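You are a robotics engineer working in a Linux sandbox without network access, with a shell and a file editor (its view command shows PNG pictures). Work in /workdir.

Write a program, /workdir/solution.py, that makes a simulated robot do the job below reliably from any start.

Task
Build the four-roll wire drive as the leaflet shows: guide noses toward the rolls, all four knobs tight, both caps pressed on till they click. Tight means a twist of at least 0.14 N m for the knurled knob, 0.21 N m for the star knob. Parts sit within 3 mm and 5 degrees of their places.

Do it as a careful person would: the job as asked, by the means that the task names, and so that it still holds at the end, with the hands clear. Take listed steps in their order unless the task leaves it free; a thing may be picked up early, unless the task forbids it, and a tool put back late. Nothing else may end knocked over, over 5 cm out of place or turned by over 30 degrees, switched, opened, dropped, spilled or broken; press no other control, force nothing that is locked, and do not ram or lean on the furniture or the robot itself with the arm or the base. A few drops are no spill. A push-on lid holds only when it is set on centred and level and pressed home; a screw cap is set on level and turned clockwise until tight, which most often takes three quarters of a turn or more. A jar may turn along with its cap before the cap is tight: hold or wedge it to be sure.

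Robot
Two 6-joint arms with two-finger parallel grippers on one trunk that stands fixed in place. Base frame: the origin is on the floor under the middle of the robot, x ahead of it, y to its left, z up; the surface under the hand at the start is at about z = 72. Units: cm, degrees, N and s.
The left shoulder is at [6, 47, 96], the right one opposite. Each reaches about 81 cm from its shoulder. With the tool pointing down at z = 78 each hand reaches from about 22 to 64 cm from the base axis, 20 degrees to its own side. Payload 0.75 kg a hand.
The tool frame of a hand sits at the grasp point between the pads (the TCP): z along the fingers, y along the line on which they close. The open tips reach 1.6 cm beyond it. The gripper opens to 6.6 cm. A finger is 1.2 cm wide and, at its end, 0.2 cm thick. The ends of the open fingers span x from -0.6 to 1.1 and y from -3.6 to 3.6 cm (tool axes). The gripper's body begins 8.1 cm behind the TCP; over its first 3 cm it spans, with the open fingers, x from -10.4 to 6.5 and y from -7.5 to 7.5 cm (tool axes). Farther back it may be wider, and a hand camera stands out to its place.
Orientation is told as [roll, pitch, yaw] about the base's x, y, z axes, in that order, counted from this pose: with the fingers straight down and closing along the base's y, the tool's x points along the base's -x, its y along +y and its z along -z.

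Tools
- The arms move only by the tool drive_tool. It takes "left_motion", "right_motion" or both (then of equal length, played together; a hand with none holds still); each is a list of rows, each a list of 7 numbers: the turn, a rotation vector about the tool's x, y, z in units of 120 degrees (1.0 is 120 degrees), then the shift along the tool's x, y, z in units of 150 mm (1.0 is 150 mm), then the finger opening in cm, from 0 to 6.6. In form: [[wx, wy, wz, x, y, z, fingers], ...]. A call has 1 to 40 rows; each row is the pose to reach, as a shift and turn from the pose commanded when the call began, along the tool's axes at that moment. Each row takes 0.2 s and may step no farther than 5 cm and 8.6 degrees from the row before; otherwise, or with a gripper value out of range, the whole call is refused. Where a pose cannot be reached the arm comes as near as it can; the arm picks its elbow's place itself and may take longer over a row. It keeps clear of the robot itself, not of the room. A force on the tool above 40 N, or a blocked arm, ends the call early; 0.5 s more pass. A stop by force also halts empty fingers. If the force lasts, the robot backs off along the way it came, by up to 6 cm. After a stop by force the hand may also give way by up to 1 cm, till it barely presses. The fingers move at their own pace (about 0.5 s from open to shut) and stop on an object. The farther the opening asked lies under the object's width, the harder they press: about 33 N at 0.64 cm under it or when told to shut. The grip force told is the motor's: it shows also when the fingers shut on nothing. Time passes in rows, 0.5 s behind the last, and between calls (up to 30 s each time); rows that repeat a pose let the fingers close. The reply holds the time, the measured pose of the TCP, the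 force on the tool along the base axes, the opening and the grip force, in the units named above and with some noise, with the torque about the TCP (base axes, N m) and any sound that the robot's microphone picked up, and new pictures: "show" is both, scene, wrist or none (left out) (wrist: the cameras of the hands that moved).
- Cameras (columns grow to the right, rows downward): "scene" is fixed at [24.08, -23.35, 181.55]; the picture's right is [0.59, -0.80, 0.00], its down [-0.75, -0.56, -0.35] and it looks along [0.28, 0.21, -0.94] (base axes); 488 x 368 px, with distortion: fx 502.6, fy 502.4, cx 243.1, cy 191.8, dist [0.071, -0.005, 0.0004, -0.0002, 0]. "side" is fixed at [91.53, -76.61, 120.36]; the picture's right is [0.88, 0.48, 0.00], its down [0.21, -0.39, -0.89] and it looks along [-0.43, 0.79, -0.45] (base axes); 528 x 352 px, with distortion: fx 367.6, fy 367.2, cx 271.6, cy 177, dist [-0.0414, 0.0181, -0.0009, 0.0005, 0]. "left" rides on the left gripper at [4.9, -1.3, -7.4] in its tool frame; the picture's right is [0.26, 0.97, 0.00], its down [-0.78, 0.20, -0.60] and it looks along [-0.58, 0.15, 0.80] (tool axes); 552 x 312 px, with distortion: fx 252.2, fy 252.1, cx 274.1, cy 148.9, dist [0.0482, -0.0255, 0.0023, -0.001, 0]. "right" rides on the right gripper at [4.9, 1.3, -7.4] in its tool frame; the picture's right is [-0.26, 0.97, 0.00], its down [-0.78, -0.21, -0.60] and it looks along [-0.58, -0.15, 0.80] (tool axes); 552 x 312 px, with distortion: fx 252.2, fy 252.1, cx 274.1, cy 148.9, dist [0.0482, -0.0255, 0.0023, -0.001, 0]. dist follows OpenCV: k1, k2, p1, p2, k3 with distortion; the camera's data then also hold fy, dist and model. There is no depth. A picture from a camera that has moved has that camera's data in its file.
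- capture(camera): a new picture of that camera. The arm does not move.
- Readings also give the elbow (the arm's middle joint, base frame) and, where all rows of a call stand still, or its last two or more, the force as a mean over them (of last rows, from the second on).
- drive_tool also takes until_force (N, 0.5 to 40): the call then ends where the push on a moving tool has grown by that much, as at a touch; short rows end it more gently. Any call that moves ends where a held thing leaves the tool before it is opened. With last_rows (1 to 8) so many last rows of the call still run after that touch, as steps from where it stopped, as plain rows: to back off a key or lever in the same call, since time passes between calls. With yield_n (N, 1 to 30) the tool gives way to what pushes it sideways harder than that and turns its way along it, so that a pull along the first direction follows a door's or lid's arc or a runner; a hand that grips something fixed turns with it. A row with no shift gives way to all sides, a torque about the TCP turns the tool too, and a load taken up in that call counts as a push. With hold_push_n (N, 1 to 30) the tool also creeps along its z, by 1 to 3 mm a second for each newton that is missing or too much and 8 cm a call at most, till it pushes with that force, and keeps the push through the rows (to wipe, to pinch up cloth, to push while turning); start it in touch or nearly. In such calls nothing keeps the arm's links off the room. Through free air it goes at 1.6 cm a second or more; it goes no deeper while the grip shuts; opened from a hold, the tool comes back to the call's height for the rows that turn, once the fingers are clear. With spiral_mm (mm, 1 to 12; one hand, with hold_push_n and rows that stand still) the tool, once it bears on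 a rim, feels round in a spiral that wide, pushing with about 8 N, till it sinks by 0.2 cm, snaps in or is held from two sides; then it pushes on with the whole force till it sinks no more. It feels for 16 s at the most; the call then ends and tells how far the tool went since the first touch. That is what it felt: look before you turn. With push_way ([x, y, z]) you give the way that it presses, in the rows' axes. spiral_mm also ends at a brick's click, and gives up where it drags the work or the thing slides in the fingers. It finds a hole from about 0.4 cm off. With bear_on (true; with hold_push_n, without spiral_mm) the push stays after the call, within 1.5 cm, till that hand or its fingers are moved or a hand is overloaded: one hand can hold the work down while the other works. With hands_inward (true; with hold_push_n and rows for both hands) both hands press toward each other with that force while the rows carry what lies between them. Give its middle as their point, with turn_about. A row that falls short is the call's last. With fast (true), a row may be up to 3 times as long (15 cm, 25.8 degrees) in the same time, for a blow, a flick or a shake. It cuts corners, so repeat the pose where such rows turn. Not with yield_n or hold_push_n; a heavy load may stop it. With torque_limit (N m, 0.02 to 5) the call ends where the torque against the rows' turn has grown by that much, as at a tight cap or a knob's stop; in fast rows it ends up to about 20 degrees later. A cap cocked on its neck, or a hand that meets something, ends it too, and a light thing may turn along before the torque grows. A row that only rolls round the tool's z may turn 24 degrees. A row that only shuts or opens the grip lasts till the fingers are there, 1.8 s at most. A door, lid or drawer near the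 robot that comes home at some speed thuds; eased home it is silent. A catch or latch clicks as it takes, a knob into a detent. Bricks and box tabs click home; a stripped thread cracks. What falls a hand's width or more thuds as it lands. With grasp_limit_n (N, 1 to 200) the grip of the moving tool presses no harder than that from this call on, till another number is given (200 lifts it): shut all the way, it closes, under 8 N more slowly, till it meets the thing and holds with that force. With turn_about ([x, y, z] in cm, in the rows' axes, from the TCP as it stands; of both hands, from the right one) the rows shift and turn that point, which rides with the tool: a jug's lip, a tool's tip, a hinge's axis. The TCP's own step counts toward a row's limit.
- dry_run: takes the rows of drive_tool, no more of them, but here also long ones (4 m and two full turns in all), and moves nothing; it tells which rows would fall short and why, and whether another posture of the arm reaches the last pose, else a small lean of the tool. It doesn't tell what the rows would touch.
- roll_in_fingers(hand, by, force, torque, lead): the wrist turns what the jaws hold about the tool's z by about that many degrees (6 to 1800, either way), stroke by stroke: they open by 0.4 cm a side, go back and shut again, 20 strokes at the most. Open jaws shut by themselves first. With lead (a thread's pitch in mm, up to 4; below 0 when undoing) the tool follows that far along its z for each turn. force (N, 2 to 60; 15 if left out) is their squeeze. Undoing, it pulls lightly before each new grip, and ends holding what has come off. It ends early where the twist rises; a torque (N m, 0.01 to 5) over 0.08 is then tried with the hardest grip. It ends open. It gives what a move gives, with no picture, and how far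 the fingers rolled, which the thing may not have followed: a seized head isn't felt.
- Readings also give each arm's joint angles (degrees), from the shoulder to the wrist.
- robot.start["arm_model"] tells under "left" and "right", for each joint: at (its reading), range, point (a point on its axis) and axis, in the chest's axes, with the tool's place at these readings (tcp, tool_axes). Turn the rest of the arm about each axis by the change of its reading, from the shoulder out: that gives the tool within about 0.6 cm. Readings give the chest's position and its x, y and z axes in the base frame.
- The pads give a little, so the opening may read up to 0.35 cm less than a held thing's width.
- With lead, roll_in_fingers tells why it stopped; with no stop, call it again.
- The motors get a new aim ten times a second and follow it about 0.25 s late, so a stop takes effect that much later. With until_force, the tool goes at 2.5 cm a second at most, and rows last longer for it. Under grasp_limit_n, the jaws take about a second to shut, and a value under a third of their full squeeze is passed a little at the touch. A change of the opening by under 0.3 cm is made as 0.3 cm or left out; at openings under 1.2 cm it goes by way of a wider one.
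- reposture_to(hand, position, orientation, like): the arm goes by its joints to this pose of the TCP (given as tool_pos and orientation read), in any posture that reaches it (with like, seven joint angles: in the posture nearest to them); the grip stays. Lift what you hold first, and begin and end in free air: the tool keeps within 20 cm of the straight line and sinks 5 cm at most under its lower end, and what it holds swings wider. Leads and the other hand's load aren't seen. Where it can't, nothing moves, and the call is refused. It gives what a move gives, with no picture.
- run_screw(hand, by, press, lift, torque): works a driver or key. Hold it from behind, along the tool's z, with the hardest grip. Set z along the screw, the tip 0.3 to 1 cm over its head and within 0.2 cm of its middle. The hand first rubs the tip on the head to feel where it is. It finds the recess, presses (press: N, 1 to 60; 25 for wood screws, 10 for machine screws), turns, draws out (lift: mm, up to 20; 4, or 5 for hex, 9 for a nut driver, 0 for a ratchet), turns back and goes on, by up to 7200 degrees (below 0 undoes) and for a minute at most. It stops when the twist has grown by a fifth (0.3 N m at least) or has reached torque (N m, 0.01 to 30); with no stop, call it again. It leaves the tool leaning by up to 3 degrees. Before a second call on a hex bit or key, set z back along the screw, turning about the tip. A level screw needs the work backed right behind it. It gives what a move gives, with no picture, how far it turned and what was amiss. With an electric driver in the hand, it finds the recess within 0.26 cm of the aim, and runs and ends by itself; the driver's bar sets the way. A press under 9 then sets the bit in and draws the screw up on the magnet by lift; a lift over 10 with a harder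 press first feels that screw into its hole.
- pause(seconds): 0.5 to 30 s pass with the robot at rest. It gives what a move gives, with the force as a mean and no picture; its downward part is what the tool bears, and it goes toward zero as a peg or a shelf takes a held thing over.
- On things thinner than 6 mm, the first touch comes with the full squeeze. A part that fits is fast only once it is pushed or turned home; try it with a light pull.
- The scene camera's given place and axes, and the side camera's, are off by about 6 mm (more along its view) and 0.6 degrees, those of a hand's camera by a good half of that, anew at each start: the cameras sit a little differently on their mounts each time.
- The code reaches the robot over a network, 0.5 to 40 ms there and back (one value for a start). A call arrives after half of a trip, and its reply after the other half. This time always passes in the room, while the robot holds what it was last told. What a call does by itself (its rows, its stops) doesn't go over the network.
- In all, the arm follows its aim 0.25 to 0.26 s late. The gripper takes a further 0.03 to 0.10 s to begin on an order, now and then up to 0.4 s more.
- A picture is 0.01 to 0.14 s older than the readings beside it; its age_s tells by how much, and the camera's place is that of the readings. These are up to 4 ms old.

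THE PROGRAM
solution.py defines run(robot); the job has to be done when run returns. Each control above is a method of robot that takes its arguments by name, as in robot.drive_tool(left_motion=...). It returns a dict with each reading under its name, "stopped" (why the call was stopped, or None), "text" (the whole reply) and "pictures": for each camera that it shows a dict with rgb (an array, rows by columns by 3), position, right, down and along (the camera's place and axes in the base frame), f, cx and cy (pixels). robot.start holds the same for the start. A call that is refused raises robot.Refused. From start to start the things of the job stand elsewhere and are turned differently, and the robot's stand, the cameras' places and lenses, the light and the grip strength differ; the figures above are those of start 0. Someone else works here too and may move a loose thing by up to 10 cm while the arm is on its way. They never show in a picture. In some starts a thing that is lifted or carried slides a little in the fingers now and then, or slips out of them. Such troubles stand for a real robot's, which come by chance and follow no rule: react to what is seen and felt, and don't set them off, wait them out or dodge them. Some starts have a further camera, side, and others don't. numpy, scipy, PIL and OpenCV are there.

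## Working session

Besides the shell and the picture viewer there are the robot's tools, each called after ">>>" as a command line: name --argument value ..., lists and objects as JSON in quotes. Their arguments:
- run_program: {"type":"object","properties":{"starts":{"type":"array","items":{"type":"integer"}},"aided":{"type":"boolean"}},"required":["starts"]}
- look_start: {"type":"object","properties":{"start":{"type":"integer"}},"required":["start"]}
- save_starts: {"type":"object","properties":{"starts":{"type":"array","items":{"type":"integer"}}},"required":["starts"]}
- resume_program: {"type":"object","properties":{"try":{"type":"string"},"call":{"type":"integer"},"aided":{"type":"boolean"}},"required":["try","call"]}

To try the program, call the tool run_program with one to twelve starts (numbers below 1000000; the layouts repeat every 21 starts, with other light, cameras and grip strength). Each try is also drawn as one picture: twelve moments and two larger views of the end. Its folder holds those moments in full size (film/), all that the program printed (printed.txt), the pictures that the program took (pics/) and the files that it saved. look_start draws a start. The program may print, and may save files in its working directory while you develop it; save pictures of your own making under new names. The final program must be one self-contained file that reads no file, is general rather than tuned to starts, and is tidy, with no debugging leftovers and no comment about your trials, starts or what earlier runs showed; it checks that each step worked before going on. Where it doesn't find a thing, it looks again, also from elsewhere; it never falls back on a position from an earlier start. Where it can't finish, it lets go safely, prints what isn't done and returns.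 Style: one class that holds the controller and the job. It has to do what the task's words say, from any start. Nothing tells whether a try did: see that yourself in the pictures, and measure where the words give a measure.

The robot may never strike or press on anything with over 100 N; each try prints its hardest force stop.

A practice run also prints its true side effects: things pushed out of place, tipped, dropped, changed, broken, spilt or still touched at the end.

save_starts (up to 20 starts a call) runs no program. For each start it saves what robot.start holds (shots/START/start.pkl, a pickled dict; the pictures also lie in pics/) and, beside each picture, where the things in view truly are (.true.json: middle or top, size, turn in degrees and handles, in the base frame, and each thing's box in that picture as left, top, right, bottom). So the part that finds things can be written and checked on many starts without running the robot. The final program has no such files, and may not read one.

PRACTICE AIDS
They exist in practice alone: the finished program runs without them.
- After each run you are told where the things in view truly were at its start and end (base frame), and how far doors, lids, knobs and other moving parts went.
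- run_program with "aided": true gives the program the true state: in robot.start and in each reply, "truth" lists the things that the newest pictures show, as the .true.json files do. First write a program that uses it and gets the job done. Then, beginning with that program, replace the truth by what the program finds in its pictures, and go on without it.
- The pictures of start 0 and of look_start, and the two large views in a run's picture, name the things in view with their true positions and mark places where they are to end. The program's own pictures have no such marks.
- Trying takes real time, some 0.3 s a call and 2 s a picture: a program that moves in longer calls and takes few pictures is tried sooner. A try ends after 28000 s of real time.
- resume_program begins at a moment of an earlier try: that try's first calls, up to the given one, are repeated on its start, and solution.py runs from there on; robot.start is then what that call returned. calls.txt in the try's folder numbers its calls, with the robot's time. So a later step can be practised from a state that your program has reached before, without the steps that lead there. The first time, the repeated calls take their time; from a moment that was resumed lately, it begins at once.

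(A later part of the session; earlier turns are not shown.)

```bash
cd /workdir && cat src/c_shape.py src/d_spot.py
```

```text
# ---------------------------------------------------------------- shapes
# Plate frame: on its top face at the middle pocket, x away from the robot. A part's frame lies at the
# middle of its underside (under the axle for a pressure arm), turned like the plate when assembled.
# A block is an upright box with rounded corners: x, y, half length, half width, radius, bottom, top.

PLATE_HEIGHT = 5.42
PLATE_OUTLINE = rectangle(9.44, 10.44, x=2.01)
POCKETS = (8., 0., -8.)
LANES = (3.6, -3.6)
MOTOR_X, SHAFT_X, AXLE_X, PIN_X, STUD_X = -3.744, -2., 2.06, 5.62, 8.82
POSTS = [(x, y, r, z0, z1) for y in LANES for x, r, z0, z1 in (
    (SHAFT_X, .5, 0, 2.22), (SHAFT_X, .27, 2.22, 3.13), (PIN_X, .3, 0, 1.36), (STUD_X, .35, 0, 2.1))]
FACES = ((0, -1), (1, -1), (0, 1), (1, 1))


def disc(r, z0, z1, x=0., y=0.):
    return x, y, 0, 0, r, z0, z1


PLATE_BLOCKS = ([(2, 0, 9.5, 10.5, 0, -PLATE_HEIGHT, 0), (2, 0, 9.5, 11.5, 0, -PLATE_HEIGHT, .2 - PLATE_HEIGHT),
                 disc(.47, 0, 1.4, MOTOR_X)] + [(0, y, .92, 1.44, 0, 0, .5) for y in POCKETS]
                + [disc(r, z0, z1, x, y) for x, y, r, z0, z1 in POSTS])
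LEAFLET_BLOCK, LEAFLET_LEAN = (6, 0, 6, 21.3, 0, 0, 30), 30 * DEG
GUIDES = ('inlet', 'middle', 'outlet')
NOSE = {'inlet': -1, 'middle': 0, 'outlet': 1}
GUIDE_BLOCK = (0, 0, .6, 1.1, 0, 0, 2.6)


def kind(blocks, width, low, period, entry):
    """width: across the grip; low: how far above the underside the fingertips stay; period: of its symmetry;
    entry: how far above its seat it first meets its post or pocket."""
    return SimpleNamespace(blocks=blocks, width=width, low=low, period=period * DEG, entry=entry,
                           height=max(block[6] for block in blocks))


KINDS = {
    'inlet': kind([GUIDE_BLOCK, (0, -1.6, 0, .5, .35, 1.2, 2.)], 1.2, 1., 360, .5),
    'middle': kind([GUIDE_BLOCK], 1.2, 1., 180, .5),
    'outlet': kind([GUIDE_BLOCK, (0, 1.6, 0, .5, .35, 1.2, 2.)], 1.2, 1., 360, .5),
    'pinion': kind([disc(1.8, 0, 1.)], 3.5, .2, 60, 1.4),
    'gear': kind([disc(2.2, 0, 1.)], 4.3, .2, 0, 3.13),
    'drive': kind([disc(2., 0, 1.2)], 4., .25, 0, 2.13),
    'knurl': kind([disc(1.3, 0, 1.4)], 2.6, .3, 0, .93),
    'arm': kind([(3.44, 0, 4.55, 1.1, 0, 0, 1.), disc(.5, 1., 2.1), disc(.35, 2.1, 3.)], 1., 1.2, 360, 2.1),
    'star': kind([disc(1.65, .9, 2.), disc(.95, 0, .9)], 3.2, .8, 0, 1.1),
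    'press': kind([disc(2., 0, 1.2)], 4., .25, 0, 2.),
    'cap': kind([disc(.9, 0, 1.4)], 1.8, .3, 0, .8)}

NAMES = {'inlet': 'inlet guide', 'middle': 'middle guide', 'outlet': 'outlet guide', 'pinion': 'motor pinion',
         'gear': 'drive gear', 'drive': 'drive roll', 'knurl': 'knurled knob', 'arm': 'pressure arm',
         'star': 'star knob', 'press': 'pressure roll', 'cap': 'axle cap'}

# Knobs: the height at which one rests on its thread, the pitch, and the twist that counts as tight.
THREADS = {'knurl': (.68, .1, .14), 'star': (.8, .125, .21)}
CAP_REST = .2

# The leaflet's steps in their order: the part and its place on the plate.
STEPS = ([(name, (0, y, 0)) for name, y in zip(GUIDES, POCKETS)] + [('pinion', (MOTOR_X, 0, 0))]
         + [(name, (x, y, z)) for name, x, z in (
             ('gear', SHAFT_X, 0), ('drive', SHAFT_X, 1.), ('knurl', SHAFT_X, 2.2), ('arm', AXLE_X, 0),
             ('star', STUD_X, 1.), ('press', AXLE_X, 1.), ('cap', AXLE_X, 2.2)) for y in LANES])


def block_planes(block, T, grow=0.):
    x, y, a, b, r, z0, z1 = block
    outline = rectangle(a + r, b + r, x, y) if a + b else circle(r, 12, x, y)
    return prism(outline, z0, z1, -grow) @ inv(T)


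def corners(block):
    x, y, a, b, r, z0, z1 = block
    outline = rectangle(a + r, b + r, x, y) if a + b else circle(r, 20, x, y)
    return np.array([(*point, z) for point in outline for z in (z0, z1)])


def hull_of(name, T):
    return apply(T, np.vstack([corners(block) for block in KINDS[name].blocks]))


def middle_of(name, T):
    return apply(T, corners(KINDS[name].blocks[0]).mean(0))


def turned(name, T, angle):
    """A part's pose after a turn about the upright through its middle."""
    return flat(*middle_of(name, T), angle) @ pose(-middle_of(name, T)) @ T


def grounded(name, T):
    """A part's pose, raised or lowered till it touches the table."""
    return lifted(T, TABLE - hull_of(name, T)[:, 2].min())


def rests(name):
    """The ways in which a part can lie on the table, as far as they look different; the first is upright."""
    tips = {'cap': (0, 90, 180), 'star': (0, 54, 90, 180), 'arm': (0, 90, -90), 'middle': (0, 90, 180),
            'inlet': (0, -90, 180, 47, 149), 'outlet': (0, 90, 180, -47, -149)}.get(name, (0, 90))
    sides = (90, -90)[:(name in GUIDES) + abs(NOSE.get(name, 0))]
    return [about(0, tip * DEG) for tip in tips] + [about(1, side * DEG) for side in sides]


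def unspun(name, T):
    """The pose of a round part that lies on its side, spun about its axis so that its y points upward."""
    return T @ flat(0, 0, 0, -np.arctan2(T[2, 0], T[2, 1])) if KINDS[name].period < 2 and abs(T[2, 2]) < .999 else T


def at_rest(name, T):
    """A pose tipped about its origin into the nearest way to lie."""
    T = unspun(name, T) if abs(T[2, 2]) < .9 else T
    R = max(rests(name), key=lambda R: R[2] @ T[2, :3])
    return flat(*T[:3, 3], yaw_of(T[:3, :3] @ R.T)) @ pose(R=R)


def upright(T):
    return T[2, 2] > .9


def rest_poses(name, place, fallen):
    """Poses of a part with its middle over a place on the table, at all turns: upright or, if fallen, any way."""
    for R in rests(name) if fallen else [np.eye(3)]:
        period = KINDS[name].period if abs(R[2, 2]) > .99 else 2 * np.pi
        T = grounded(name, pose(place - middle_of(name, pose(R=R)), R))
        yield from (turned(name, T, turn) for turn in np.arange(0, period if period > 2 else .1, 12 * DEG))


def distance(X, block):
    """Signed distance of points from a block."""
    x, y, a, b, r, z0, z1 = block
    u, v = np.abs(X[..., 0] - x) - a, np.abs(X[..., 1] - y) - b
    side = np.hypot(u.clip(0), v.clip(0)) + np.minimum(np.maximum(u, v), 0) - r
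    over = np.maximum(z0 - X[..., 2], X[..., 2] - z1)
    return np.hypot(side.clip(0), over.clip(0)) + np.minimum(np.maximum(side, over), 0)


PLATE_SOLIDS = ([prism(PLATE_OUTLINE, -.92, -.11), prism(circle(.47, 6, MOTOR_X), 0, 1.336, .02)]
                + [prism(circle(r, 16, x, y), z0, z1, .02) for x, y, r, z0, z1 in POSTS]
                + [prism(wall, 0, .51, .04) for y in POCKETS for sign in (-1, 1)
                   for wall in (rectangle(.142, 1.44, sign * .782, y), rectangle(.925, .152, 0, y + sign * 1.288))])


def plate_model(eye):
    E = []
    for i, (axis, sign) in enumerate(FACES):
        a, b = PLATE_OUTLINE[i - 1], PLATE_OUTLINE[i]
        z = -.875 if (eye[axis] - a[axis]) * sign > 0 else -.09
        E.append(line((*a, z), (*b, z), 14))
    for y in POCKETS:
        outer, inner = rectangle(.925, 1.44, y=y), rectangle(.64, 1.135, y=y)
        for i, (axis, sign) in enumerate(FACES):
            facing = (eye[axis] - outer[i, axis]) * sign / np.linalg.norm(eye - (0, y, 0))
            if abs(facing) > .25:
                wall = outer if facing > 0 else inner
                E += [line((*wall[i - 1], z), (*wall[i], z), 4 - i % 2, dark) for z, dark in ((0, UP), (.51, -UP))]
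    for x, y, r, z0, z1 in POSTS:
        near, plain = np.arctan2(eye[1] - y, eye[0] - x), int(x != STUD_X)
        E.append(flanks(r, z0, z1, 4, eye, x, y))
        if z0 == 0:
            E.append(arc(r, 0, 3, near, 1, x, y, up=plain))
        E.append(arc(r, z1 - .03, 3, near, 1, x, y, up=-1) if r > .4 else
                 arc(r - .07, z1, 3, near + np.pi, .9, x, y, up=plain))
    foot, top = circle(.47, 6, MOTOR_X), circle(.345, 6, MOTOR_X)
    for i in range(6):
        E += [line((*foot[i - 1], 0), (*foot[i], 0), 1), line((*top[i - 1], 1.39), (*top[i], 1.39), 1),
              line((*foot[i], 0), (*foot[i], 1.29), 3)]
    return np.vstack(E), PLATE_SOLIDS


def box_edges(eye, outline, z0, z1, counts):
    facing = [(eye[axis] - outline[i, axis]) * sign / np.linalg.norm(eye - (*outline[i], z1))
              for i, (axis, sign) in enumerate(FACES)]
    E = []
    for i in range(4):
        E += [line((*outline[i - 1], z), (*outline[i], z), counts[i % 2])
              for z, open_face in ((z1, eye[2] > z1), (z0, eye[2] < z0)) if open_face or facing[i] > .12]
        if max(facing[i], facing[(i + 1) % 4]) > .12:
            E.append(line((*outline[i], z0), (*outline[i], z1), counts[2]))
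    return E


def polygon(outline, z, n=1, inward=0):
    return np.vstack([line((*a, z), (*b, z), n, (*(-inward * (a + b)), 0))
                      for a, b in zip(np.roll(outline, 1, 0), outline)])


def part_edges(name, eye):
    near, solids = np.arctan2(eye[1], eye[0]), []
    if eye[2] < KINDS[name].height and name not in GUIDES + ('arm',):  # from the side or from below
        E = []
        for *_, r, z0, z1 in KINDS[name].blocks:
            E += [flanks(r, z0, z1, 5, eye), arc(r, z1 - .1, 12, near, 1.3),
                  arc(r, z0, 28) if eye[2] < z0 else arc(r, z0, 12, near, 1.3)]
            solids.append(prism(circle(r), z0, z1, .15))
    elif name in ('pinion', 'gear'):
        r, bore = (1.8, polygon(circle(.478, 6), .97, 4, 1)) if name == 'pinion' else (2.2, arc(.517, .97, 24, out=-1))
        E = [bore, flanks(r + .08, 0, .97, 5, eye)]
        if np.linalg.norm(eye) > 14:  # from here on the teeth blur into a rim
            E += [arc(r, .97, 20, near + np.pi, 1.5), arc(r, 0, 16, near, 1.3)]
    elif name == 'drive':
        E = [arc(.517, 1.19, 20, out=-1), arc(1.677, 1.19, 32, out=-1), arc(1.935, 1.19, 24),
             arc(2.01, .04, 12, near, 1.3), flanks(2., 0, 1.19, 4, eye)]
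    elif name == 'press':
        E = [arc(.517, 1.17, 24, out=-1), arc(1.94, 1.17, 36), arc(1.99, .02, 10, near, 1.2),
             flanks(1.95, 0, 1.17, 3, eye)]
    elif name == 'knurl':
        E = [arc(.312, 1.38, 16, out=-1), arc(1.21, 1.38, 28), arc(1.25, 0, 12, near, 1.2),
             flanks(1.3, 0, 1.38, 4, eye)]
    elif name == 'cap':
        E = [arc(.897, 1.22, 12, near, 1.6), arc(.897, 1.22, 8, near + np.pi, 1.2), arc(.895, .01, 12, near, 1.3),
             flanks(.895, 0, 1.22, 5, eye)]
    elif name == 'star':
        lobes = circle(1, 48) * (1.579 + .115 * np.cos(np.arange(48) * np.pi / 4))[:, None]
        under = polygon(lobes, .9)
        E = [arc(.387, 2., 14, out=-1), arc(.56, 2., 20, out=1), polygon(lobes, 1.91), arc(.936, 0, 6, near, 1),
             under[under[:, :2] @ (np.cos(near), np.sin(near)) > .5]]
        solids = [prism(circle(1.48), .9, 1.8, .1)]
    elif name == 'arm':
        E = box_edges(eye, rectangle(4.53, 1.085, 3.44), 0, .99, (4, 12, 1))
        E += [arc(.345, .99, 12, x=PIN_X - AXLE_X, out=-1), arc(.446, .99, 12, x=STUD_X - AXLE_X, out=-1),
              flanks(.49, .99, 2.09, 4, eye), arc(.49, .99, 6, near, 1.2), flanks(.354, 2.09, 2.84, 3, eye),
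              arc(.284, 2.94, 4, near + np.pi, 1)]
        solids = [prism(circle(.49), .99, 2.09), prism(circle(.354), 2.09, 2.94)]
    else:
        outline, nose = rectangle(.59, 1.1), NOSE[name]
        E, solids = box_edges(eye, outline, .01, 2.55, (7, 4, 7)), [prism(outline, 0, 2.55, .05)]
        end = np.sign(eye[1])
        if end != nose and abs(eye[1]) - 1.1 > .4 * np.linalg.norm(eye) and np.linalg.norm(eye) < 14:
            E.append(arc(.1, 1.1 * end, 8, y=1.6, out=-1)[:, [0, 2, 1, 3, 5, 4, 6, 8, 7]])  # the wire's hole
        if nose:
            across = np.cross((0, 1, 0), eye - (0, 0, 1.6))
            across /= np.linalg.norm(across)
            E += [line((0, nose * 1.1, 1.6) + side * .5 * across, (0, nose * 2.4, 1.6) + side * .21 * across, 6)
                  for side in (-1, 1)]
    return np.vstack(E), solids


def part_model(name, shaded=True):
    """A part's edges by the eye's place; unshaded, they do not tell which side is the darker."""
    def model(eye):
        E, solids = part_edges(name, eye)
        return E * np.repeat((1, 1, shaded), 3), solids
    return model


# Cross-sections of a finger along the tool's z: z, far x, near x, inner y, outer y (from the pad's plane).
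FINGER = np.array([[1.6, -.19, .77, 0, .32], [-1.7, -1.33, 1.47, .28, 1.64],
                   [-4.3, -2.7, 2.9, .5, 3.2], [-8., -2.9, 2.9, .5, 4.2]])
PAD = np.array([.29, 0, 1.32])  # a point between the pads, close to their tips


def finger_model(opening):
    E = []
    for side in (-1, 1):
        for a, b, n, dark in (((-.189, -.005, 1.6), (-1.915, .454, -3.4), 14, (1, 1, 0)),
                              ((-.189, -.005, 1.6), (.772, -.005, 1.6), 6, (0, 1, 0)),
                              ((.772, .339, 1.6), (1.468, 1.642, -1.7), 14, (-1, -1, 0))):
            a, b = np.add([a, b], (0, opening / 2, 0)) * (1, side, 1)
            E.append(line(a, b, n, np.multiply(dark, (1, side, 1))))
    return lambda eye: (np.vstack(E), [])


def finger_hulls(opening, grow=0.):
    """Corner points of the convex pieces of both fingers, in the tool frame."""
    return [np.array([(x, side * (opening / 2 + y), z + grow) for z, far, near, inner, outer in FINGER[i:i + 2]
                      for x in (far - grow, near + grow) for y in (inner + .1 - grow, outer + grow)])
            for side in (-1, 1) for i in range(2)]


def hand_points(opening, side):
    """Points on the fingers and on the gripper's body, in the tool frame, and the margin that each wants."""
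    fingers = []
    for z in (1.6, 1.2, .7, .1, -.7, -1.7, -3, -4.3, -6):
        far, near, inner, outer = (np.interp(-z, -FINGER[:, 0], column) for column in FINGER[:, 1:].T)
        fingers += [(x, s * (opening / 2 + y), z) for x in np.linspace(far, near, 4) for y in (inner, outer)
                    for s in (-1, 1)]
    body = [np.stack(np.meshgrid(*ticks), -1).reshape(-1, 3) for ticks in (
        ((-3, 0, 3), np.linspace(-7.5, 7.5, 9), (-8.1, -11)),
        ((-10.4, -8, -5.5), (-2.5, 0, 2.5), (-8.1, -11)),
        ((3.8, 6.5), np.array([-1.5, 0, 1.5]) - 1.3 * side, (-6.7, -8.5, -11)),
        ((-3.5, 3.5), (-3.5, 0, 3.5), (-14, -18, -22)))]
    points = np.vstack([fingers, *body])
    return points, np.interp(-points[:, 2], (-1.6, 8), (0, .5))


def grasp(name, heading, tilt):
    """Tool pose in a part's frame that holds it at the fingertips, whose lowest corner lies near its axis,
    and the width between the pads. A guide may also be taken from end to end."""
    R, behind = hand_axes(heading, tilt), np.interp(tilt / DEG, (0, 15, 30, 48), (.48, .25, .05, -.15))
    if name == 'star':  # it may lie at the end of the reach
        behind += np.interp(tilt / DEG, (36, 45), (0, .35))
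    corner = np.array([-behind * np.cos(heading), -behind * np.sin(heading), KINDS[name].low])
    width = KINDS[name].width
    if name in GUIDES and abs(np.cos(heading)) > .7:
        corner[1] += .65 * NOSE[name]
        width = 2.2 + 1.3 * abs(NOSE[name])
    return pose(corner - R @ (FINGER[0, 2], 0, FINGER[0, 0]), R), width


def tipping_grasps(name, T, tilt):
    """Tool poses, with their widths, that hold a fallen part by a level axis, about which it can be tipped."""
    shape = KINDS[name]
    spins = range(0, 180, 15) if shape.period < 2 and T[2, 2] < -.9 else (0,)
    holds = [(about(2, spin * DEG)[:, 0], (0, 0, shape.low + .5), shape.width) for spin in spins]
    holds.append((UP, (0, 0, shape.height / 2), shape.height))
    if name in GUIDES:
        holds.append(((0, 1, 0), (0, .65 * NOSE[name], shape.low + .5), 2.2 + 1.3 * abs(NOSE[name])))
    for axis, point, width in holds:
        for x, y, z in (T[:3, :3] @ axis, -T[:3, :3] @ axis):
            if abs(z) < .1:
                R = hand_axes(np.arctan2(-x, y), tilt)
                yield pose(apply(T, point) - R @ (PAD + (.15 * np.sign(tilt), 0, 0)), R), width


def headroom(part, tool):
    """How far the fingertips have to rise from a grasp to be level with the part's top."""
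    tips = apply(tool, [(x, 0, FINGER[0, 0]) for x in FINGER[0, 1:3]])
    return hull_of(part.kind, part.T)[:, 2].max() - tips[:, 2].min()


# ---------------------------------------------------------------- colours and silhouettes
# A tone is a colour relative to the table around it: redness, blueness and brightness, as logarithms.

TONES = {'inlet': (-.04, .1, .35), 'middle': (-.59, -.28, -.5), 'outlet': (.17, -.62, -.75),
         'pinion': (.23, -.74, -.55), 'gear': (-.04, .14, -.75), 'drive': (1., -.01, -.48), 'knurl': (.11, -1.02, -.15),
         'arm': (-.6, .6, -.35), 'star': (-.01, .07, -.8), 'press': (-.05, .11, .25), 'cap': (.44, -.38, -.2)}
TONE_SPREAD = np.array([.12, .22, .3])
FAMILIES = (('inlet', 'press'), ('gear', 'star'), ('outlet', 'pinion', 'knurl', 'cap'), ('middle',), ('drive',), ('arm',))


def paint(view, hulls):
    """Mask of the pixels that convex bodies cover; each is given by its corner points."""
    mask = np.zeros(view.rgb.shape[:2], np.uint8)
    for hull in hulls:
        if ((hull - view.T[:3, 3]) @ view.T[:3, 2]).min() > .3:
            cv2.fillConvexPoly(mask, cv2.convexHull((project(view, hull) * 8).astype(np.int32)), 1, shift=3)
    return mask > 0


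def silhouette(view, blocks, T):
    return paint(view, [apply(T, corners(block)) for block in blocks])


def grown(mask, pixels):
    return cv2.dilate(np.uint8(mask), cv2.getStructuringElement(cv2.MORPH_ELLIPSE, (2 * pixels + 1,) * 2)) > 0


def on_level(view, pixels, z):
    way, eye = rays(view, pixels), view.T[:3, 3]
    return eye + way * ((z - eye[2]) / np.minimum(way[:, 2], -.01))[:, None]


def read_tones(view):
    """Give a view the tone of each pixel, the open pixels over the table, and those that are not table."""
    image = np.log(cv2.GaussianBlur(view.rgb, (0, 0), .8) + 6)
    tone = np.dstack([image[..., 0] - image[..., 1], image[..., 2] - image[..., 1], image.mean(2)])
    small, size = tone[::4, ::4], tuple(map(int, view.size))
    X = on_level(view, np.stack(np.meshgrid(*[np.arange(0, n, 4) for n in size]), -1), TABLE)
    x, y = X[:, :2].T.reshape(2, *small.shape[:2])
    covered = hidden(X, view.T[:3, 3], view.blockers).reshape(x.shape) | (x < 20) | (x > 84) | (np.abs(y) > 62)
    view.open = view.free & ~grown(cv2.resize(np.float32(covered), size) > .5, 3)
    bare = view.open[::4, ::4] & (x > 26) & (x < 72) & (np.abs(y) < 50)
    table = np.median(small[bare] if bare.any() else small.reshape(-1, 3), 0)
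    for sigma, slack in ((12, (.06, .1, .5)), (5, (.03, .05, .15))):
        w = np.float32(bare & (np.abs(small - table) < slack).all(2))[..., None]
        table = (cv2.GaussianBlur(small * w, (0, 0), sigma) + .01 * table) / (cv2.GaussianBlur(w, (0, 0), sigma)[..., None] + .01)
    view.tone = tone - cv2.resize(np.float32(table), size)
    red, blue, bright = view.tone.transpose(2, 0, 1)
    view.thing = view.open & ((blue > .055) | (blue < -.3) | (np.abs(red) > .2) | ((bright < -.55) & (blue > -.02)))


def patches(view):
    """Patches of one family of colours: the family, the middle pixel and the area in square centimetres."""
    misfit = [np.min([np.linalg.norm((view.tone - TONES[name]) / TONE_SPREAD, axis=2) for name in family], 0)
              for family in FAMILIES]
    nearest = np.argmin(misfit, 0)
    for i, family in enumerate(FAMILIES):
        mask = cv2.morphologyEx(np.uint8(view.thing & (nearest == i)), cv2.MORPH_OPEN, np.ones((4, 4), np.uint8))
        _, _, stats, middles = cv2.connectedComponentsWithStats(mask)
        for pixels, middle in zip(stats[1:, 4], middles[1:]):
            way = on_level(view, middle, TABLE + 1)[0] - view.T[:3, 3]
            yield family, middle, pixels * (way @ view.T[:3, 2]) ** 3 / np.linalg.norm(way) / view.focal.prod()


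def likeness(view, name, T):
    """How well a part at a pose explains the picture (0 to 1), and the share of it that is in open view."""
    body = silhouette(view, KINDS[name].blocks, T)
    seen, ring = body & view.open, grown(body, 5) & ~grown(body, 1) & view.open
    if seen.sum() < 20 or not ring.any():
        return 0., 0.
    misfit = np.linalg.norm((view.tone[seen] - TONES[name]) / TONE_SPREAD, axis=1)
    colour = np.exp(-np.percentile(misfit, 25) ** 2 / 8)
    whole = in_frame(view, hull_of(name, T)).mean()
    return colour * view.thing[seen].mean() ** 2 * (1 - view.thing[ring].mean()) ** 2, whole * seen.sum() / body.sum()


def nose_sign(view, T, end):
    """From -1 to 1: whether a ridge stands out from the table where a guide's nose at this end would be."""
    eye = view.T[:3, 3]
    across = np.cross((0, 1, 0), apply(inv(T), eye) - (0, 0, 1.6))
    X = apply(T, np.array([[(0, end * y, 1.6) + side * across / np.linalg.norm(across)
                            for y in np.linspace(1.5, 2.25, 6)] for side in (-.58, 0, .58)]))
    pixels, body = project(view, X), np.uint8(grown(silhouette(view, [GUIDE_BLOCK], T), 1))
    covered = hidden(X.reshape(-1, 3), eye, view.blockers).reshape(3, -1) | (sample(body, pixels, cv2.INTER_NEAREST) > 0)
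    clear = (in_frame(view, X) & ~covered).all(0)
    left, middle, right = np.log(sample(cv2.GaussianBlur(view.rgb, (0, 0), .8), pixels).clip(0) + 8)
    ridge = np.sqrt(((middle - left) * (middle - right)).sum(1).clip(0))[clear]
    return np.clip((np.median(ridge) - .42) / .2, -1, 1) * min(len(ridge), 3) / 3 if len(ridge) else 0.


def hole_sign(view, name, T):
    """From -1 to 1: whether the hole that a guide or cap at this pose would show is there."""
    holes = ([(np.array((0, end * 1.1, 1.6)), (0, end, 0), .3) for end in (-1, 1) if end != NOSE[name]]
             if name in GUIDES else [(np.zeros(3), -UP, .65)] * (name == 'cap'))
    way, grey = apply(inv(T), view.T[:3, 3]), np.log(cv2.GaussianBlur(view.rgb.mean(2), (0, 0), .6) + 8)
    for place, normal, radius in holes:
        facing = (way - place) @ normal / np.linalg.norm(way - place)
        ring = radius * circle(1, 12) @ [(1, 0, 0), np.cross(normal, (1, 0, 0))]
        X = apply(T, place + np.multiply.outer((0, .3, 1), ring))
        if facing > .2 and in_frame(view, X).all() and not hidden(X[2], view.T[:3, 3], view.blockers).any():
            shades = sample(grey, project(view, X))
            depth = np.percentile(shades[2], 25) - shades[:2].min()
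            return np.clip((depth - .12) / .12, -1, 1) * min((facing - .2) / .3, 1)
    return 0.


def fit_resting(views, name, T, give, reaches, prior=None):
    """Fit a part that lies still: its place, its turn and, within `give`, its height."""
    errors = np.kron(np.eye(2), T[:3, :3].T) * spread((1, 1, give), (.4, .4, 8))
    fit = fit_pose(views, part_model(name, T[2, 3] < TABLE + PLATE_HEIGHT - 1), T, errors, reaches, prior)
    fit.T = at_rest(name, fit.T)
    return fit


def laid_down(view, name, T):
    """A part's pose, moved along the line of sight till it rests on the table."""
    T = at_rest(name, T)
    return pose(on_level(view, project(view, T[:3, 3]), grounded(name, T)[2, 3])[0], T[:3, :3])


def weigh_pose(view, name, T):
    """Fit of a fallen part near a guessed pose, with a score from its edges, its colour, its hole and its nose."""
    start = (search_pose(view, part_model(name), [T], 34) + [T])[0]
    fit = fit_resting([view], name, laid_down(view, name, start), .3, (5, 3, 2))
    fit.like = likeness(view, name, fit.T)[0]
    fit.score = fit.share + .8 * fit.like + .25 * hole_sign(view, name, fit.T)
    fit.score += .12 * nose_sign(view, fit.T, NOSE[name]) if NOSE.get(name) else 0
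    return fit


def spot_parts(view, kinds, fallen):
    """The parts of these kinds, fallen or only upright, on the table in a view with tones: score, kind and pose."""
    found = []
    for family, middle, area in patches(view):
        options = []
        for name in (name for name in family if name in kinds):
            place = on_level(view, middle, TABLE + middle_of(name, np.eye(4))[2])[0]
            guesses, way = list(rest_poses(name, place, fallen)), place - view.T[:3, 3]
            full = silhouette(view, KINDS[name].blocks, guesses[0]).sum() * (way @ view.T[:3, 2]) ** 3 / np.linalg.norm(way)
            if not .25 < area * view.focal.prod() / (full + 1) < 1.7 + fallen:
                continue
            starts = [laid_down(view, name, T)
                      for T in search_pose(view, part_model(name), guesses, 14 if name == 'arm' else 7)[:3 + 5 * fallen]]
            for T in starts + [turned(name, T, np.pi) for T in starts if KINDS[name].period > 4]:
                fit = fit_resting([view], name, T, .05, (4, 2))
                like, seen = likeness(view, name, fit.T)
                options.append((like * seen * fit.share, name, grounded(name, fit.T)))
        if options:
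            found.append(max(options, key=lambda option: option[0]))
    return found


def find_leaflet(views):
    """Pose of the leaning leaflet: the plane on which the views agree, and its stretch with the most print."""
    details = [np.tanh(8 * (cv2.GaussianBlur(grey, (0, 0), 1.5) - cv2.GaussianBlur(grey, (0, 0), 4)))
               for view in views for grey in [np.log(view.rgb.mean(2) + 8)]]
    y, z = np.meshgrid(np.arange(-50, 50, .5), np.arange(2, 18, .5))

    def agreement(x, yaw):
        T = flat(x, 0, TABLE, yaw * DEG) @ pose(R=about(1, LEAFLET_LEAN))
        X = apply(T, np.dstack([0 * y, y, z]))
        seen = np.array([in_frame(v, X) * sample(np.float32(v.free), project(v, X), cv2.INTER_NEAREST) for v in views])
        g, n = seen * [sample(d, project(v, X), cv2.INTER_LINEAR) for d, v in zip(details, views)], seen.sum(0)
        columns = ((g.sum(0) ** 2 - (g * g).sum(0)) / np.maximum(n * (n - 1), 6)).mean(0)
        stretches = np.convolve(columns, np.ones(85) / 85, 'same')
        return stretches.max(), x, yaw, T @ pose((0, y[0, stretches.argmax()], 0))

    best = max(agreement(x, yaw) for x in range(64, 82) for yaw in range(-15, 16, 5))
    best = max(agreement(best[1] + x, best[2] + yaw) for x in (-.5, 0, .5) for yaw in (-3, -1.5, 0, 1.5, 3))
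    say('leaflet', best[:3], best[3][:2, 3])
    return best[3] if best[0] > .06 else None
```

```bash
cd /workdir && cat src/e_core.py
```

```text
# ---------------------------------------------------------------- the controller and the job

FRICTION = np.array([.28, .8, .27, .14, .08, .26]) * DEG
SAG = np.array([0, .025, .011, .031, .047, 0]) * DEG
GIVE = np.array([.4, .42, .8, .8, .8, .8]) * DEG  # of each joint, per N m
ARM_PRIOR = np.r_[np.array([1.2, .8, .8, 3, 3, 3]) * DEG, .8, .8, .4, spread((.3, .3, .6), .35)]
CALIBRATION_PRIOR = np.r_[3, 3, 3 * DEG, ARM_PRIOR, ARM_PRIOR]
CARRY_HEIGHT = TABLE + PLATE_HEIGHT + 7.5
TRUNK_ROOM = 21.5  # a wrist keeps this far from the robot's own axis


class WireDrive:
    def __init__(self, robot):
        self.robot = robot
        self.reply = start = robot.start
        self.arms = [self.describe_arm(start, name, side) for name, side in (('left', 1), ('right', -1))]
        self.left, self.right = self.arms
        self.plate = self.plate_guess = self.leaflet = None
        self.parts = []
        self.last_places = []
        self.surveyed = False
        self.sounds = ''
        self.sightings = []
        self.calibration = np.zeros(len(CALIBRATION_PRIOR))

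    @staticmethod
    def describe_arm(start, name, side):
        model = start['arm_model'][name]
        points = np.array(model['point'] + [model['tcp']])
        upper, fore, hand = np.linalg.norm(points[[3, 5, 7]] - points[[1, 3, 5]], axis=1)
        arm = SimpleNamespace(name=name, side=side, shoulder=points[1] + start['chest position'],
                              links=(0, upper, fore, 0, 0, hand), offset=np.zeros(6), shift=np.zeros(3),
                              trim=np.zeros(6), way=np.zeros(6), friction=FRICTION.copy(), part=None, held=None,
                              parked=False, grip=start[name + '_width'], width=start[name + '_width'])
        tool, view = read_pose(start, name), make_view(start['pictures'][name])
        arm.lens = {key: getattr(view, key) for key in ('focal', 'centre', 'dist', 'size')}
        arm.q = inverse(arm, tool)
        arm.command = arm.q - WireDrive.sag(arm, arm.q)
        arm.mount = arm.nominal_mount = inv(tool) @ view.T
        return arm

    # ------------------------------------------------------------ moving

    @staticmethod
    def sag(arm, q):
        """How far the joints come to rest beyond their command under the hand's weight."""
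        T, J = forward(arm, q, True)
        return -SAG * (J[:3].T + np.cross(J[3:].T, -10 * T[:3, 2]))[:, 2]

    @staticmethod
    def tool(arm):
        return tool_at(arm, arm.q)

    def note(self, reply):
        self.reply = reply
        self.sounds += str(reply.get('heard') or '')
        for arm in self.arms:
            arm.q = inverse(arm, read_pose(reply, arm.name))
            arm.width = reply[arm.name + '_width']
            if arm.part:
                arm.part.T = self.tool(arm) @ arm.held

    def send(self, arm, commands, grips=None, **options):
        """Play joint commands as drive_tool rows; False if the robot cut them short."""
        grips = [arm.grip] * len(commands) if grips is None else grips
        rows, last = [], arm.command
        for q, grip in zip(commands, grips):
            sweep = np.abs(forward(arm, last, True)[1] @ (q - last))
            n = int(max(np.linalg.norm(sweep[:3]) / 3.5, np.linalg.norm(sweep[3:]) / (7 * DEG),
                        np.abs(q - last).max() / (9 * DEG))) + 1
            rows += [(last + (q - last) * (i + 1) / n, grip) for i in range(n)]
            last = q
        while rows:
            batch, rows = rows[:40], rows[40:]
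            origin = forward(arm, arm.command)
            motion = [[*map(float, np.roll(gap(origin, forward(arm, q)), 3) / np.repeat([120 * DEG, 15], 3)),
                       float(np.clip(grip, 0, 6.6))] for q, grip in batch]
            extra = {key: value for key, value in options.items() if key != 'show' or not rows}
            self.note(self.robot.drive_tool(**{arm.name + '_motion': motion}, **extra))
            arm.command, arm.grip = batch[-1]
            cut = self.reply['stopped'] or 'out of reach' in self.reply['text'] or 'hold_push_n' in options
            if cut:
                arm.command, arm.way, arm.trim = arm.q - self.sag(arm, arm.q), np.zeros(6), np.zeros(6)
            if arm.part and arm.width < .4:
                part, arm.part = arm.part, None
                self.forget(part)
                raise RuntimeError('it slipped out of the fingers')
            if cut:
                return False
        return True

    def aim(self, arm, q, way):
        """Command that brings the joints to the readings q when they arrive going that way."""
        return q - self.sag(arm, q) + arm.friction * way + arm.trim

    def follow(self, arm, path, grips=None, rest=0, **options):
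        """Go through joint readings, leading each joint by its friction."""
        last, commands = arm.q, []
        for q in path:
            moving = np.abs(q - last) > .06 * DEG
            arm.way = np.where(moving, np.sign(q - last), arm.way)
            last = np.where(moving, q, last)
            commands.append(self.aim(arm, q, arm.way))
        if grips is not None:
            grips = list(np.broadcast_to(grips, len(path))) + [np.ravel(grips)[-1]] * rest
        return self.send(arm, commands + commands[-1:] * rest, grips, **options)

    @staticmethod
    def straight(arm, start, goal, stride=1.):
        """Joint readings along a straight, eased line."""
        d = gap(start, goal)
        n = int(1.5 * max(np.linalg.norm(d[:3]) / stride, np.linalg.norm(d[3:]) / (5 * DEG))) + 1
        return [joints_for(arm, blend(start, goal, t)) for t in ease(n)]

    @staticmethod
    def curved(arm, start, goal):
        """Eased line in joint space, which keeps the wrist from folding, raised wherever it would dip."""
        ends = tool_at(arm, start), tool_at(arm, goal)
        n = int(1.5 * max(np.linalg.norm(gap(*ends)[:3]) / 3.3, np.abs(goal - start).max() / (8 * DEG))) + 2
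        path = []
        for t in ease(n):
            q = start + (goal - start) * t
            p = tool_at(arm, q)[:3, 3]
            dip = max(0, ends[0][2, 3] * (1 - t) + ends[1][2, 3] * t - p[2])
            path.append(q - np.eye(6)[1] * dip / np.linalg.norm((p - arm.shoulder)[:2]))
        return path

    @staticmethod
    def learn(arm, path):
        """After a free move: book the miss of the joints that ran to the end on the command and on their friction."""
        miss = (arm.q - path[-1] - arm.trim).clip(-DEG, DEG)
        miss *= (path[-1] - path[max(-len(path), -5)]) * arm.way > .5 * DEG
        arm.command = arm.command + .2 * miss
        arm.friction = (arm.friction - .1 * miss * arm.way).clip(.3 * FRICTION, 2 * FRICTION)

    def glide(self, arm, goal, stride=1., free=True, **options):
        path = self.straight(arm, self.tool(arm), goal, stride)
        done = self.follow(arm, path, **options)
        if done and free:
            self.learn(arm, path)
        return done

    def travel(self, arm, goal, height=CARRY_HEIGHT, **options):
        """Up, across at a safe height and down."""
        start, arm.parked = self.tool(arm), False
        top = [lifted(T, max(0, height - T[2, 3])) for T in (start, goal)]
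        path = self.straight(arm, start, top[0], 2.) if top[0][2, 3] > start[2, 3] + .3 else [arm.q]
        path += self.curved(arm, path[-1], joints_for(arm, top[1]))
        if top[1][2, 3] > goal[2, 3]:
            path += self.straight(arm, top[1], goal, 2.)
        arm.trim = np.zeros(6)
        done = self.follow(arm, path, **options)
        if done:
            self.learn(arm, path)
        return done

    def reach(self, arm, goal, **options):
        """Go straight to a pose where the way is clear, else over the top; a blocked hand rises and tries again."""
        way = [blend(self.tool(arm), goal, t) for t in np.linspace(.1, .9, 9)]
        near = np.linalg.norm(gap(way[0], way[-1])[:3]) < 12 and np.abs(joints_for(arm, goal) - arm.q).max() < 60 * DEG
        if arm.part is None and near and self.clearance(arm, way, 6.6, self.obstacles()).min() > .3:
            done = self.glide(arm, goal, 2., **options)
        else:
            done = self.travel(arm, goal, **options)
        if not done and not self.travel(arm, goal, CARRY_HEIGHT + 4, **options):
            raise RuntimeError('the hand was stopped on its way')

    def hover(self, arm, goal, point, slack, tries=4):
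        """Come down on a pose, each time from the same side of every joint, till a tool point is within the slack."""
        q = joints_for(arm, goal)
        above = joints_for(arm, lifted(goal, .8)) - q
        arm.way = np.where(np.abs(above) > .05 * DEG, -np.sign(above), 1)
        back = above - arm.way * (2 * arm.friction + np.array([.2, 0, .2, .3, .3, .3]) * DEG)
        for attempt in range(tries):
            command = self.aim(arm, q, arm.way)
            self.send(arm, [command + back * t for t in (1, 1, .6, .3, 0, 0)])
            miss = apply(self.tool(arm), point) - apply(goal, point)
            say('   hover', miss)
            if np.hypot(*miss[:2]) < slack:
                break
            if attempt < tries - 1:
                arm.trim = arm.trim - (arm.q - q) * 1 / (attempt + 1.6)
        return miss

    def slide(self, arm, start, goal, n=4, sway=None, **options):
        """Shift the command as from one pose to another. Only idle joints and those that sway change their lead."""
        q = joints_for(arm, start)
        path = np.array([joints_for(arm, blend(start, goal, t)) for t in np.arange(1, n + 1) / n]) - q
        ways = np.tile(arm.way + np.sign(path[-1]) * (arm.way == 0) * (np.abs(path[-1]) > .05 * DEG), (n, 1))
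        if sway is not None:
            path[:, 3:5] += sway
            ways[:, 3:5] = np.sign(np.diff(path[:, 3:5], axis=0, prepend=0))
        commands, arm.way = arm.command + path + arm.friction * (ways - arm.way), ways[-1]
        return self.send(arm, commands, **options)

    def fingers(self, arm, opening, **options):
        return self.send(arm, [arm.command] * 2, [opening] * 2, **options)

    def park(self, arm):
        if not arm.parked:
            self.travel(arm, pose((27, 38 * arm.side, 96), hand_axes(-10 * DEG * arm.side, 0)), 88.)
        arm.parked = True

    def other(self, arm):
        return self.right if arm is self.left else self.left

    def make_room(self, arm):
        self.park(self.other(arm))

    # ------------------------------------------------------------ looking

    def look(self, arm, picture=None):
        """The hand camera's picture at its calibrated pose, with the fingers marked as blocking."""
        picture = picture or (self.reply.get('pictures') or {}).get(arm.name)
        if picture is None:
            picture = self.robot.capture(camera=arm.name)['pictures'][arm.name]
        view = make_view(picture)
        view.arm, view.opening = arm, arm.width
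        view.q = inverse(arm, view.T @ inv(arm.nominal_mount))
        view.tool = tool_at(arm, view.q)
        view.T = view.tool @ arm.mount
        view.blockers = self.finger_solids(view.tool, arm.width)
        view.blockers += self.finger_solids(self.tool(self.other(arm)), self.other(arm).width)
        view.free = ~paint(view, [apply(view.tool, hull) for hull in finger_hulls(arm.width, .2)])
        return view

    @staticmethod
    def finger_solids(tool, opening, grow=.08):
        return [ConvexHull(apply(tool, hull)).equations for hull in finger_hulls(opening, grow)]

    def fixtures(self, grow=0.):
        """The plate's body and the leaflet as convex solids."""
        solids = [block_planes(block, self.plate, grow) for block in PLATE_BLOCKS[:2]]
        return solids if self.leaflet is None else solids + [block_planes(LEAFLET_BLOCK, self.leaflet, grow + .5)]

    def solids(self, subject=None):
        """All known things but the subject, as convex solids."""
        solids = [block_planes(block, part.T, .04) for part in self.parts if part is not subject
                  for block in KINDS[part.kind].blocks]
        return solids if subject is None else solids + [solid @ inv(self.plate) for solid in PLATE_SOLIDS]

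    def among(self, view, subject=None):
        """The view with all known things but its subject as further blockers."""
        return SimpleNamespace(**{**vars(view), 'blockers': view.blockers + self.solids(subject)})

    def set_calibration(self, x):
        self.calibration = x
        self.plate = pose((*x[:2], 0)) @ self.plate_guess @ flat(0, 0, 0, x[2])
        for arm, own in zip(self.arms, x[3:].reshape(2, -1)):
            arm.offset, arm.shift, arm.mount = own[:6], own[6:9], arm.nominal_mount @ step(own[9:])

    def calibrate(self):
        """Joint offsets, arm bases, camera mounts and plate pose that explain all sightings."""
        def residuals(x):
            self.set_calibration(x)
            out = [x / CALIBRATION_PRIOR]
            for arm, q, seen, rows in self.sightings:
                expected = inv(arm.mount)
                if q is not None:
                    expected = expected @ inv(tool_at(arm, q)) @ self.plate
                r = rows[:, :6] @ gap(seen, expected) - rows[:, 6]
                out.append(r / (1 + r @ r / 100) ** .25)
            return np.hstack(out)
        self.set_calibration(least_squares(residuals, self.calibration, x_scale=CALIBRATION_PRIOR, max_nfev=15).x)

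    def sight_fingers(self, views):
        """Find the open fingers in the brightest pixels of several views, in which they alone stay dark."""
        arm, model = views[0].arm, finger_model(views[0].opening)
        view = SimpleNamespace(**{**vars(views[0]), 'T': arm.mount, 'blockers': [], 'free': np.ones_like(views[0].free),
                                  'light': np.max([v.light for v in views], 0),
                                  'rgb': np.max([v.rgb for v in views], 0)})
        vars(view).pop('field', None)
        guesses = [pose(arm.mount[:3, 2] * depth) for depth in np.arange(-1.4, 1.5, .2)]
        fit = best_fit([fit_pose([view], model, T, spread(.5, .6), (6, 4, 3, 2))
                        for T in search_pose(view, model, guesses, 30)[:4]])
        say('fingers', fit.share, sh(fit.T))
        if fit.share > .8:
            self.sightings.append((arm, None, inv(view.T) @ fit.T, condense(fit, np.diag(spread(.01, .1)))))
            self.calibrate()

    def sight_plate(self, view, doubt):
        """Find the plate in a view whose pose may be off by `doubt` degrees."""
        along, guesses = view.T[:3, 2], []
        middle = view.T[:3, 3] + 15 * along
        for roll in np.arange(-(doubt // 2), doubt // 2 + 1) * 2 * DEG:
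            for depth in ((-1.6, 0, 1.6) if doubt > 4 else (-.7, 0, .7) if doubt > 1 else (0,)):
                guesses.append(step(np.r_[middle + depth * along, roll * along]) @ pose(-middle) @ self.plate)
        fit = best_fit([fit_pose([view], plate_model, T, spread(2, 5), (6, 4, 3, 2))
                        for T in search_pose(view, plate_model, guesses, int(8 * doubt))[:4]])
        say('plate', view.arm.name, round(fit.share, 2), fit.count)
        if fit.share < .7 or fit.count < 90:
            return False
        eye = apply(inv(fit.T), view.T[:3, 3])
        errors = np.c_[np.diag(spread(.02, .1)), np.r_[eye * np.linalg.norm(eye) * 2e-4, 0, 0, 0]]
        self.sightings.append((view.arm, view.q, inv(view.T) @ fit.T, condense(fit, errors)))
        self.calibrate()
        return True

    # ------------------------------------------------------------ finding the plate

    @staticmethod
    def viewpoint(arm, target, heading, tilt, distance):
        """Tool pose whose camera sees the target between and beyond the fingers."""
        R = hand_axes(heading, tilt)
        return pose(target - R @ (arm.mount[:3, 3] * (1, 0, 1) + distance * np.array([-.5, 0, .87])), R)

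    @staticmethod
    def bearing(arm, point):
        return np.arctan2(point[1] - arm.shoulder[1], point[0] - arm.shoulder[0])

    def guess_plate(self):
        """Rough place of the plate from the scene camera: the patch of its size that is greyer than the table."""
        view = make_view(self.robot.capture(camera='scene')['pictures']['scene'])
        xs, ys = np.arange(25, 85, .25), np.arange(-40, 40, .25)
        grid = np.stack([*np.meshgrid(xs, ys, indexing='ij'), np.full((len(xs), len(ys)), TABLE + PLATE_HEIGHT)], -1)
        image = np.log(sample(cv2.GaussianBlur(view.rgb, (0, 0), .6), project(view, grid)).clip(0) + 8)
        blue = image[..., 2] - image[..., :2].mean(2)
        grey = np.float32(np.abs(blue - np.median(blue[in_frame(view, grid)]) - .25) < .13) * in_frame(view, grid)
        score = 2 * cv2.blur(grey, (83, 75)) - cv2.blur(grey, (99, 91))
        i, j = np.unravel_index(score.argmax(), score.shape)
        return flat(xs[i] - PLATE_OUTLINE[:, 0].mean(), ys[j], TABLE + PLATE_HEIGHT)

    def calibrate_arm(self, arm):
        middle, found, views = apply(self.plate, (1, 0, 0)), 0, []
        for turn, tilt, distance in ((-25, 12, 24), (-45, 22, 17), (0, 0, 36), (32, 10, 30), (30, 33, 17),
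                                     (0, 18, 16), (-15, 8, 30), (15, 20, 22), (-35, 15, 20), (0, 10, 25)):
            heading = self.bearing(arm, middle) - turn * DEG * arm.side
            poses = [self.viewpoint(arm, middle, heading, (tilt + extra) * DEG, distance) for extra in range(0, 25, 3)]
            poses = [T for T in poses if reach_margin(joints_for(arm, T)) > 5 and T[2, 3] > middle[2] + 6]
            if not poses:
                continue
            self.travel(arm, poses[0], 0., rest=2, show='wrist')
            views.append(self.look(arm))
            found += self.sight_plate(views[-1], 8 if found == 0 else 4 if found < 3 else 2)
            if found == 6:
                break
        self.sight_fingers(views)
        return views if found >= 4 else []

    def set_up(self):
        """Find the plate, calibrate both arms on it and find the leaflet."""
        for _ in range(2):
            for arm in self.arms:
                self.park(arm)
            self.plate_guess, self.sightings, views = self.guess_plate(), [], []
            self.set_calibration(np.zeros(len(CALIBRATION_PRIOR)))
            for arm in self.arms:
                self.make_room(arm)
                views.append(self.calibrate_arm(arm))
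            if all(views):
                views = sum(views, [])
                for view in views:
                    view.T = tool_at(view.arm, view.q) @ view.arm.mount
                self.leaflet = find_leaflet(views)
                return True
        return False
```

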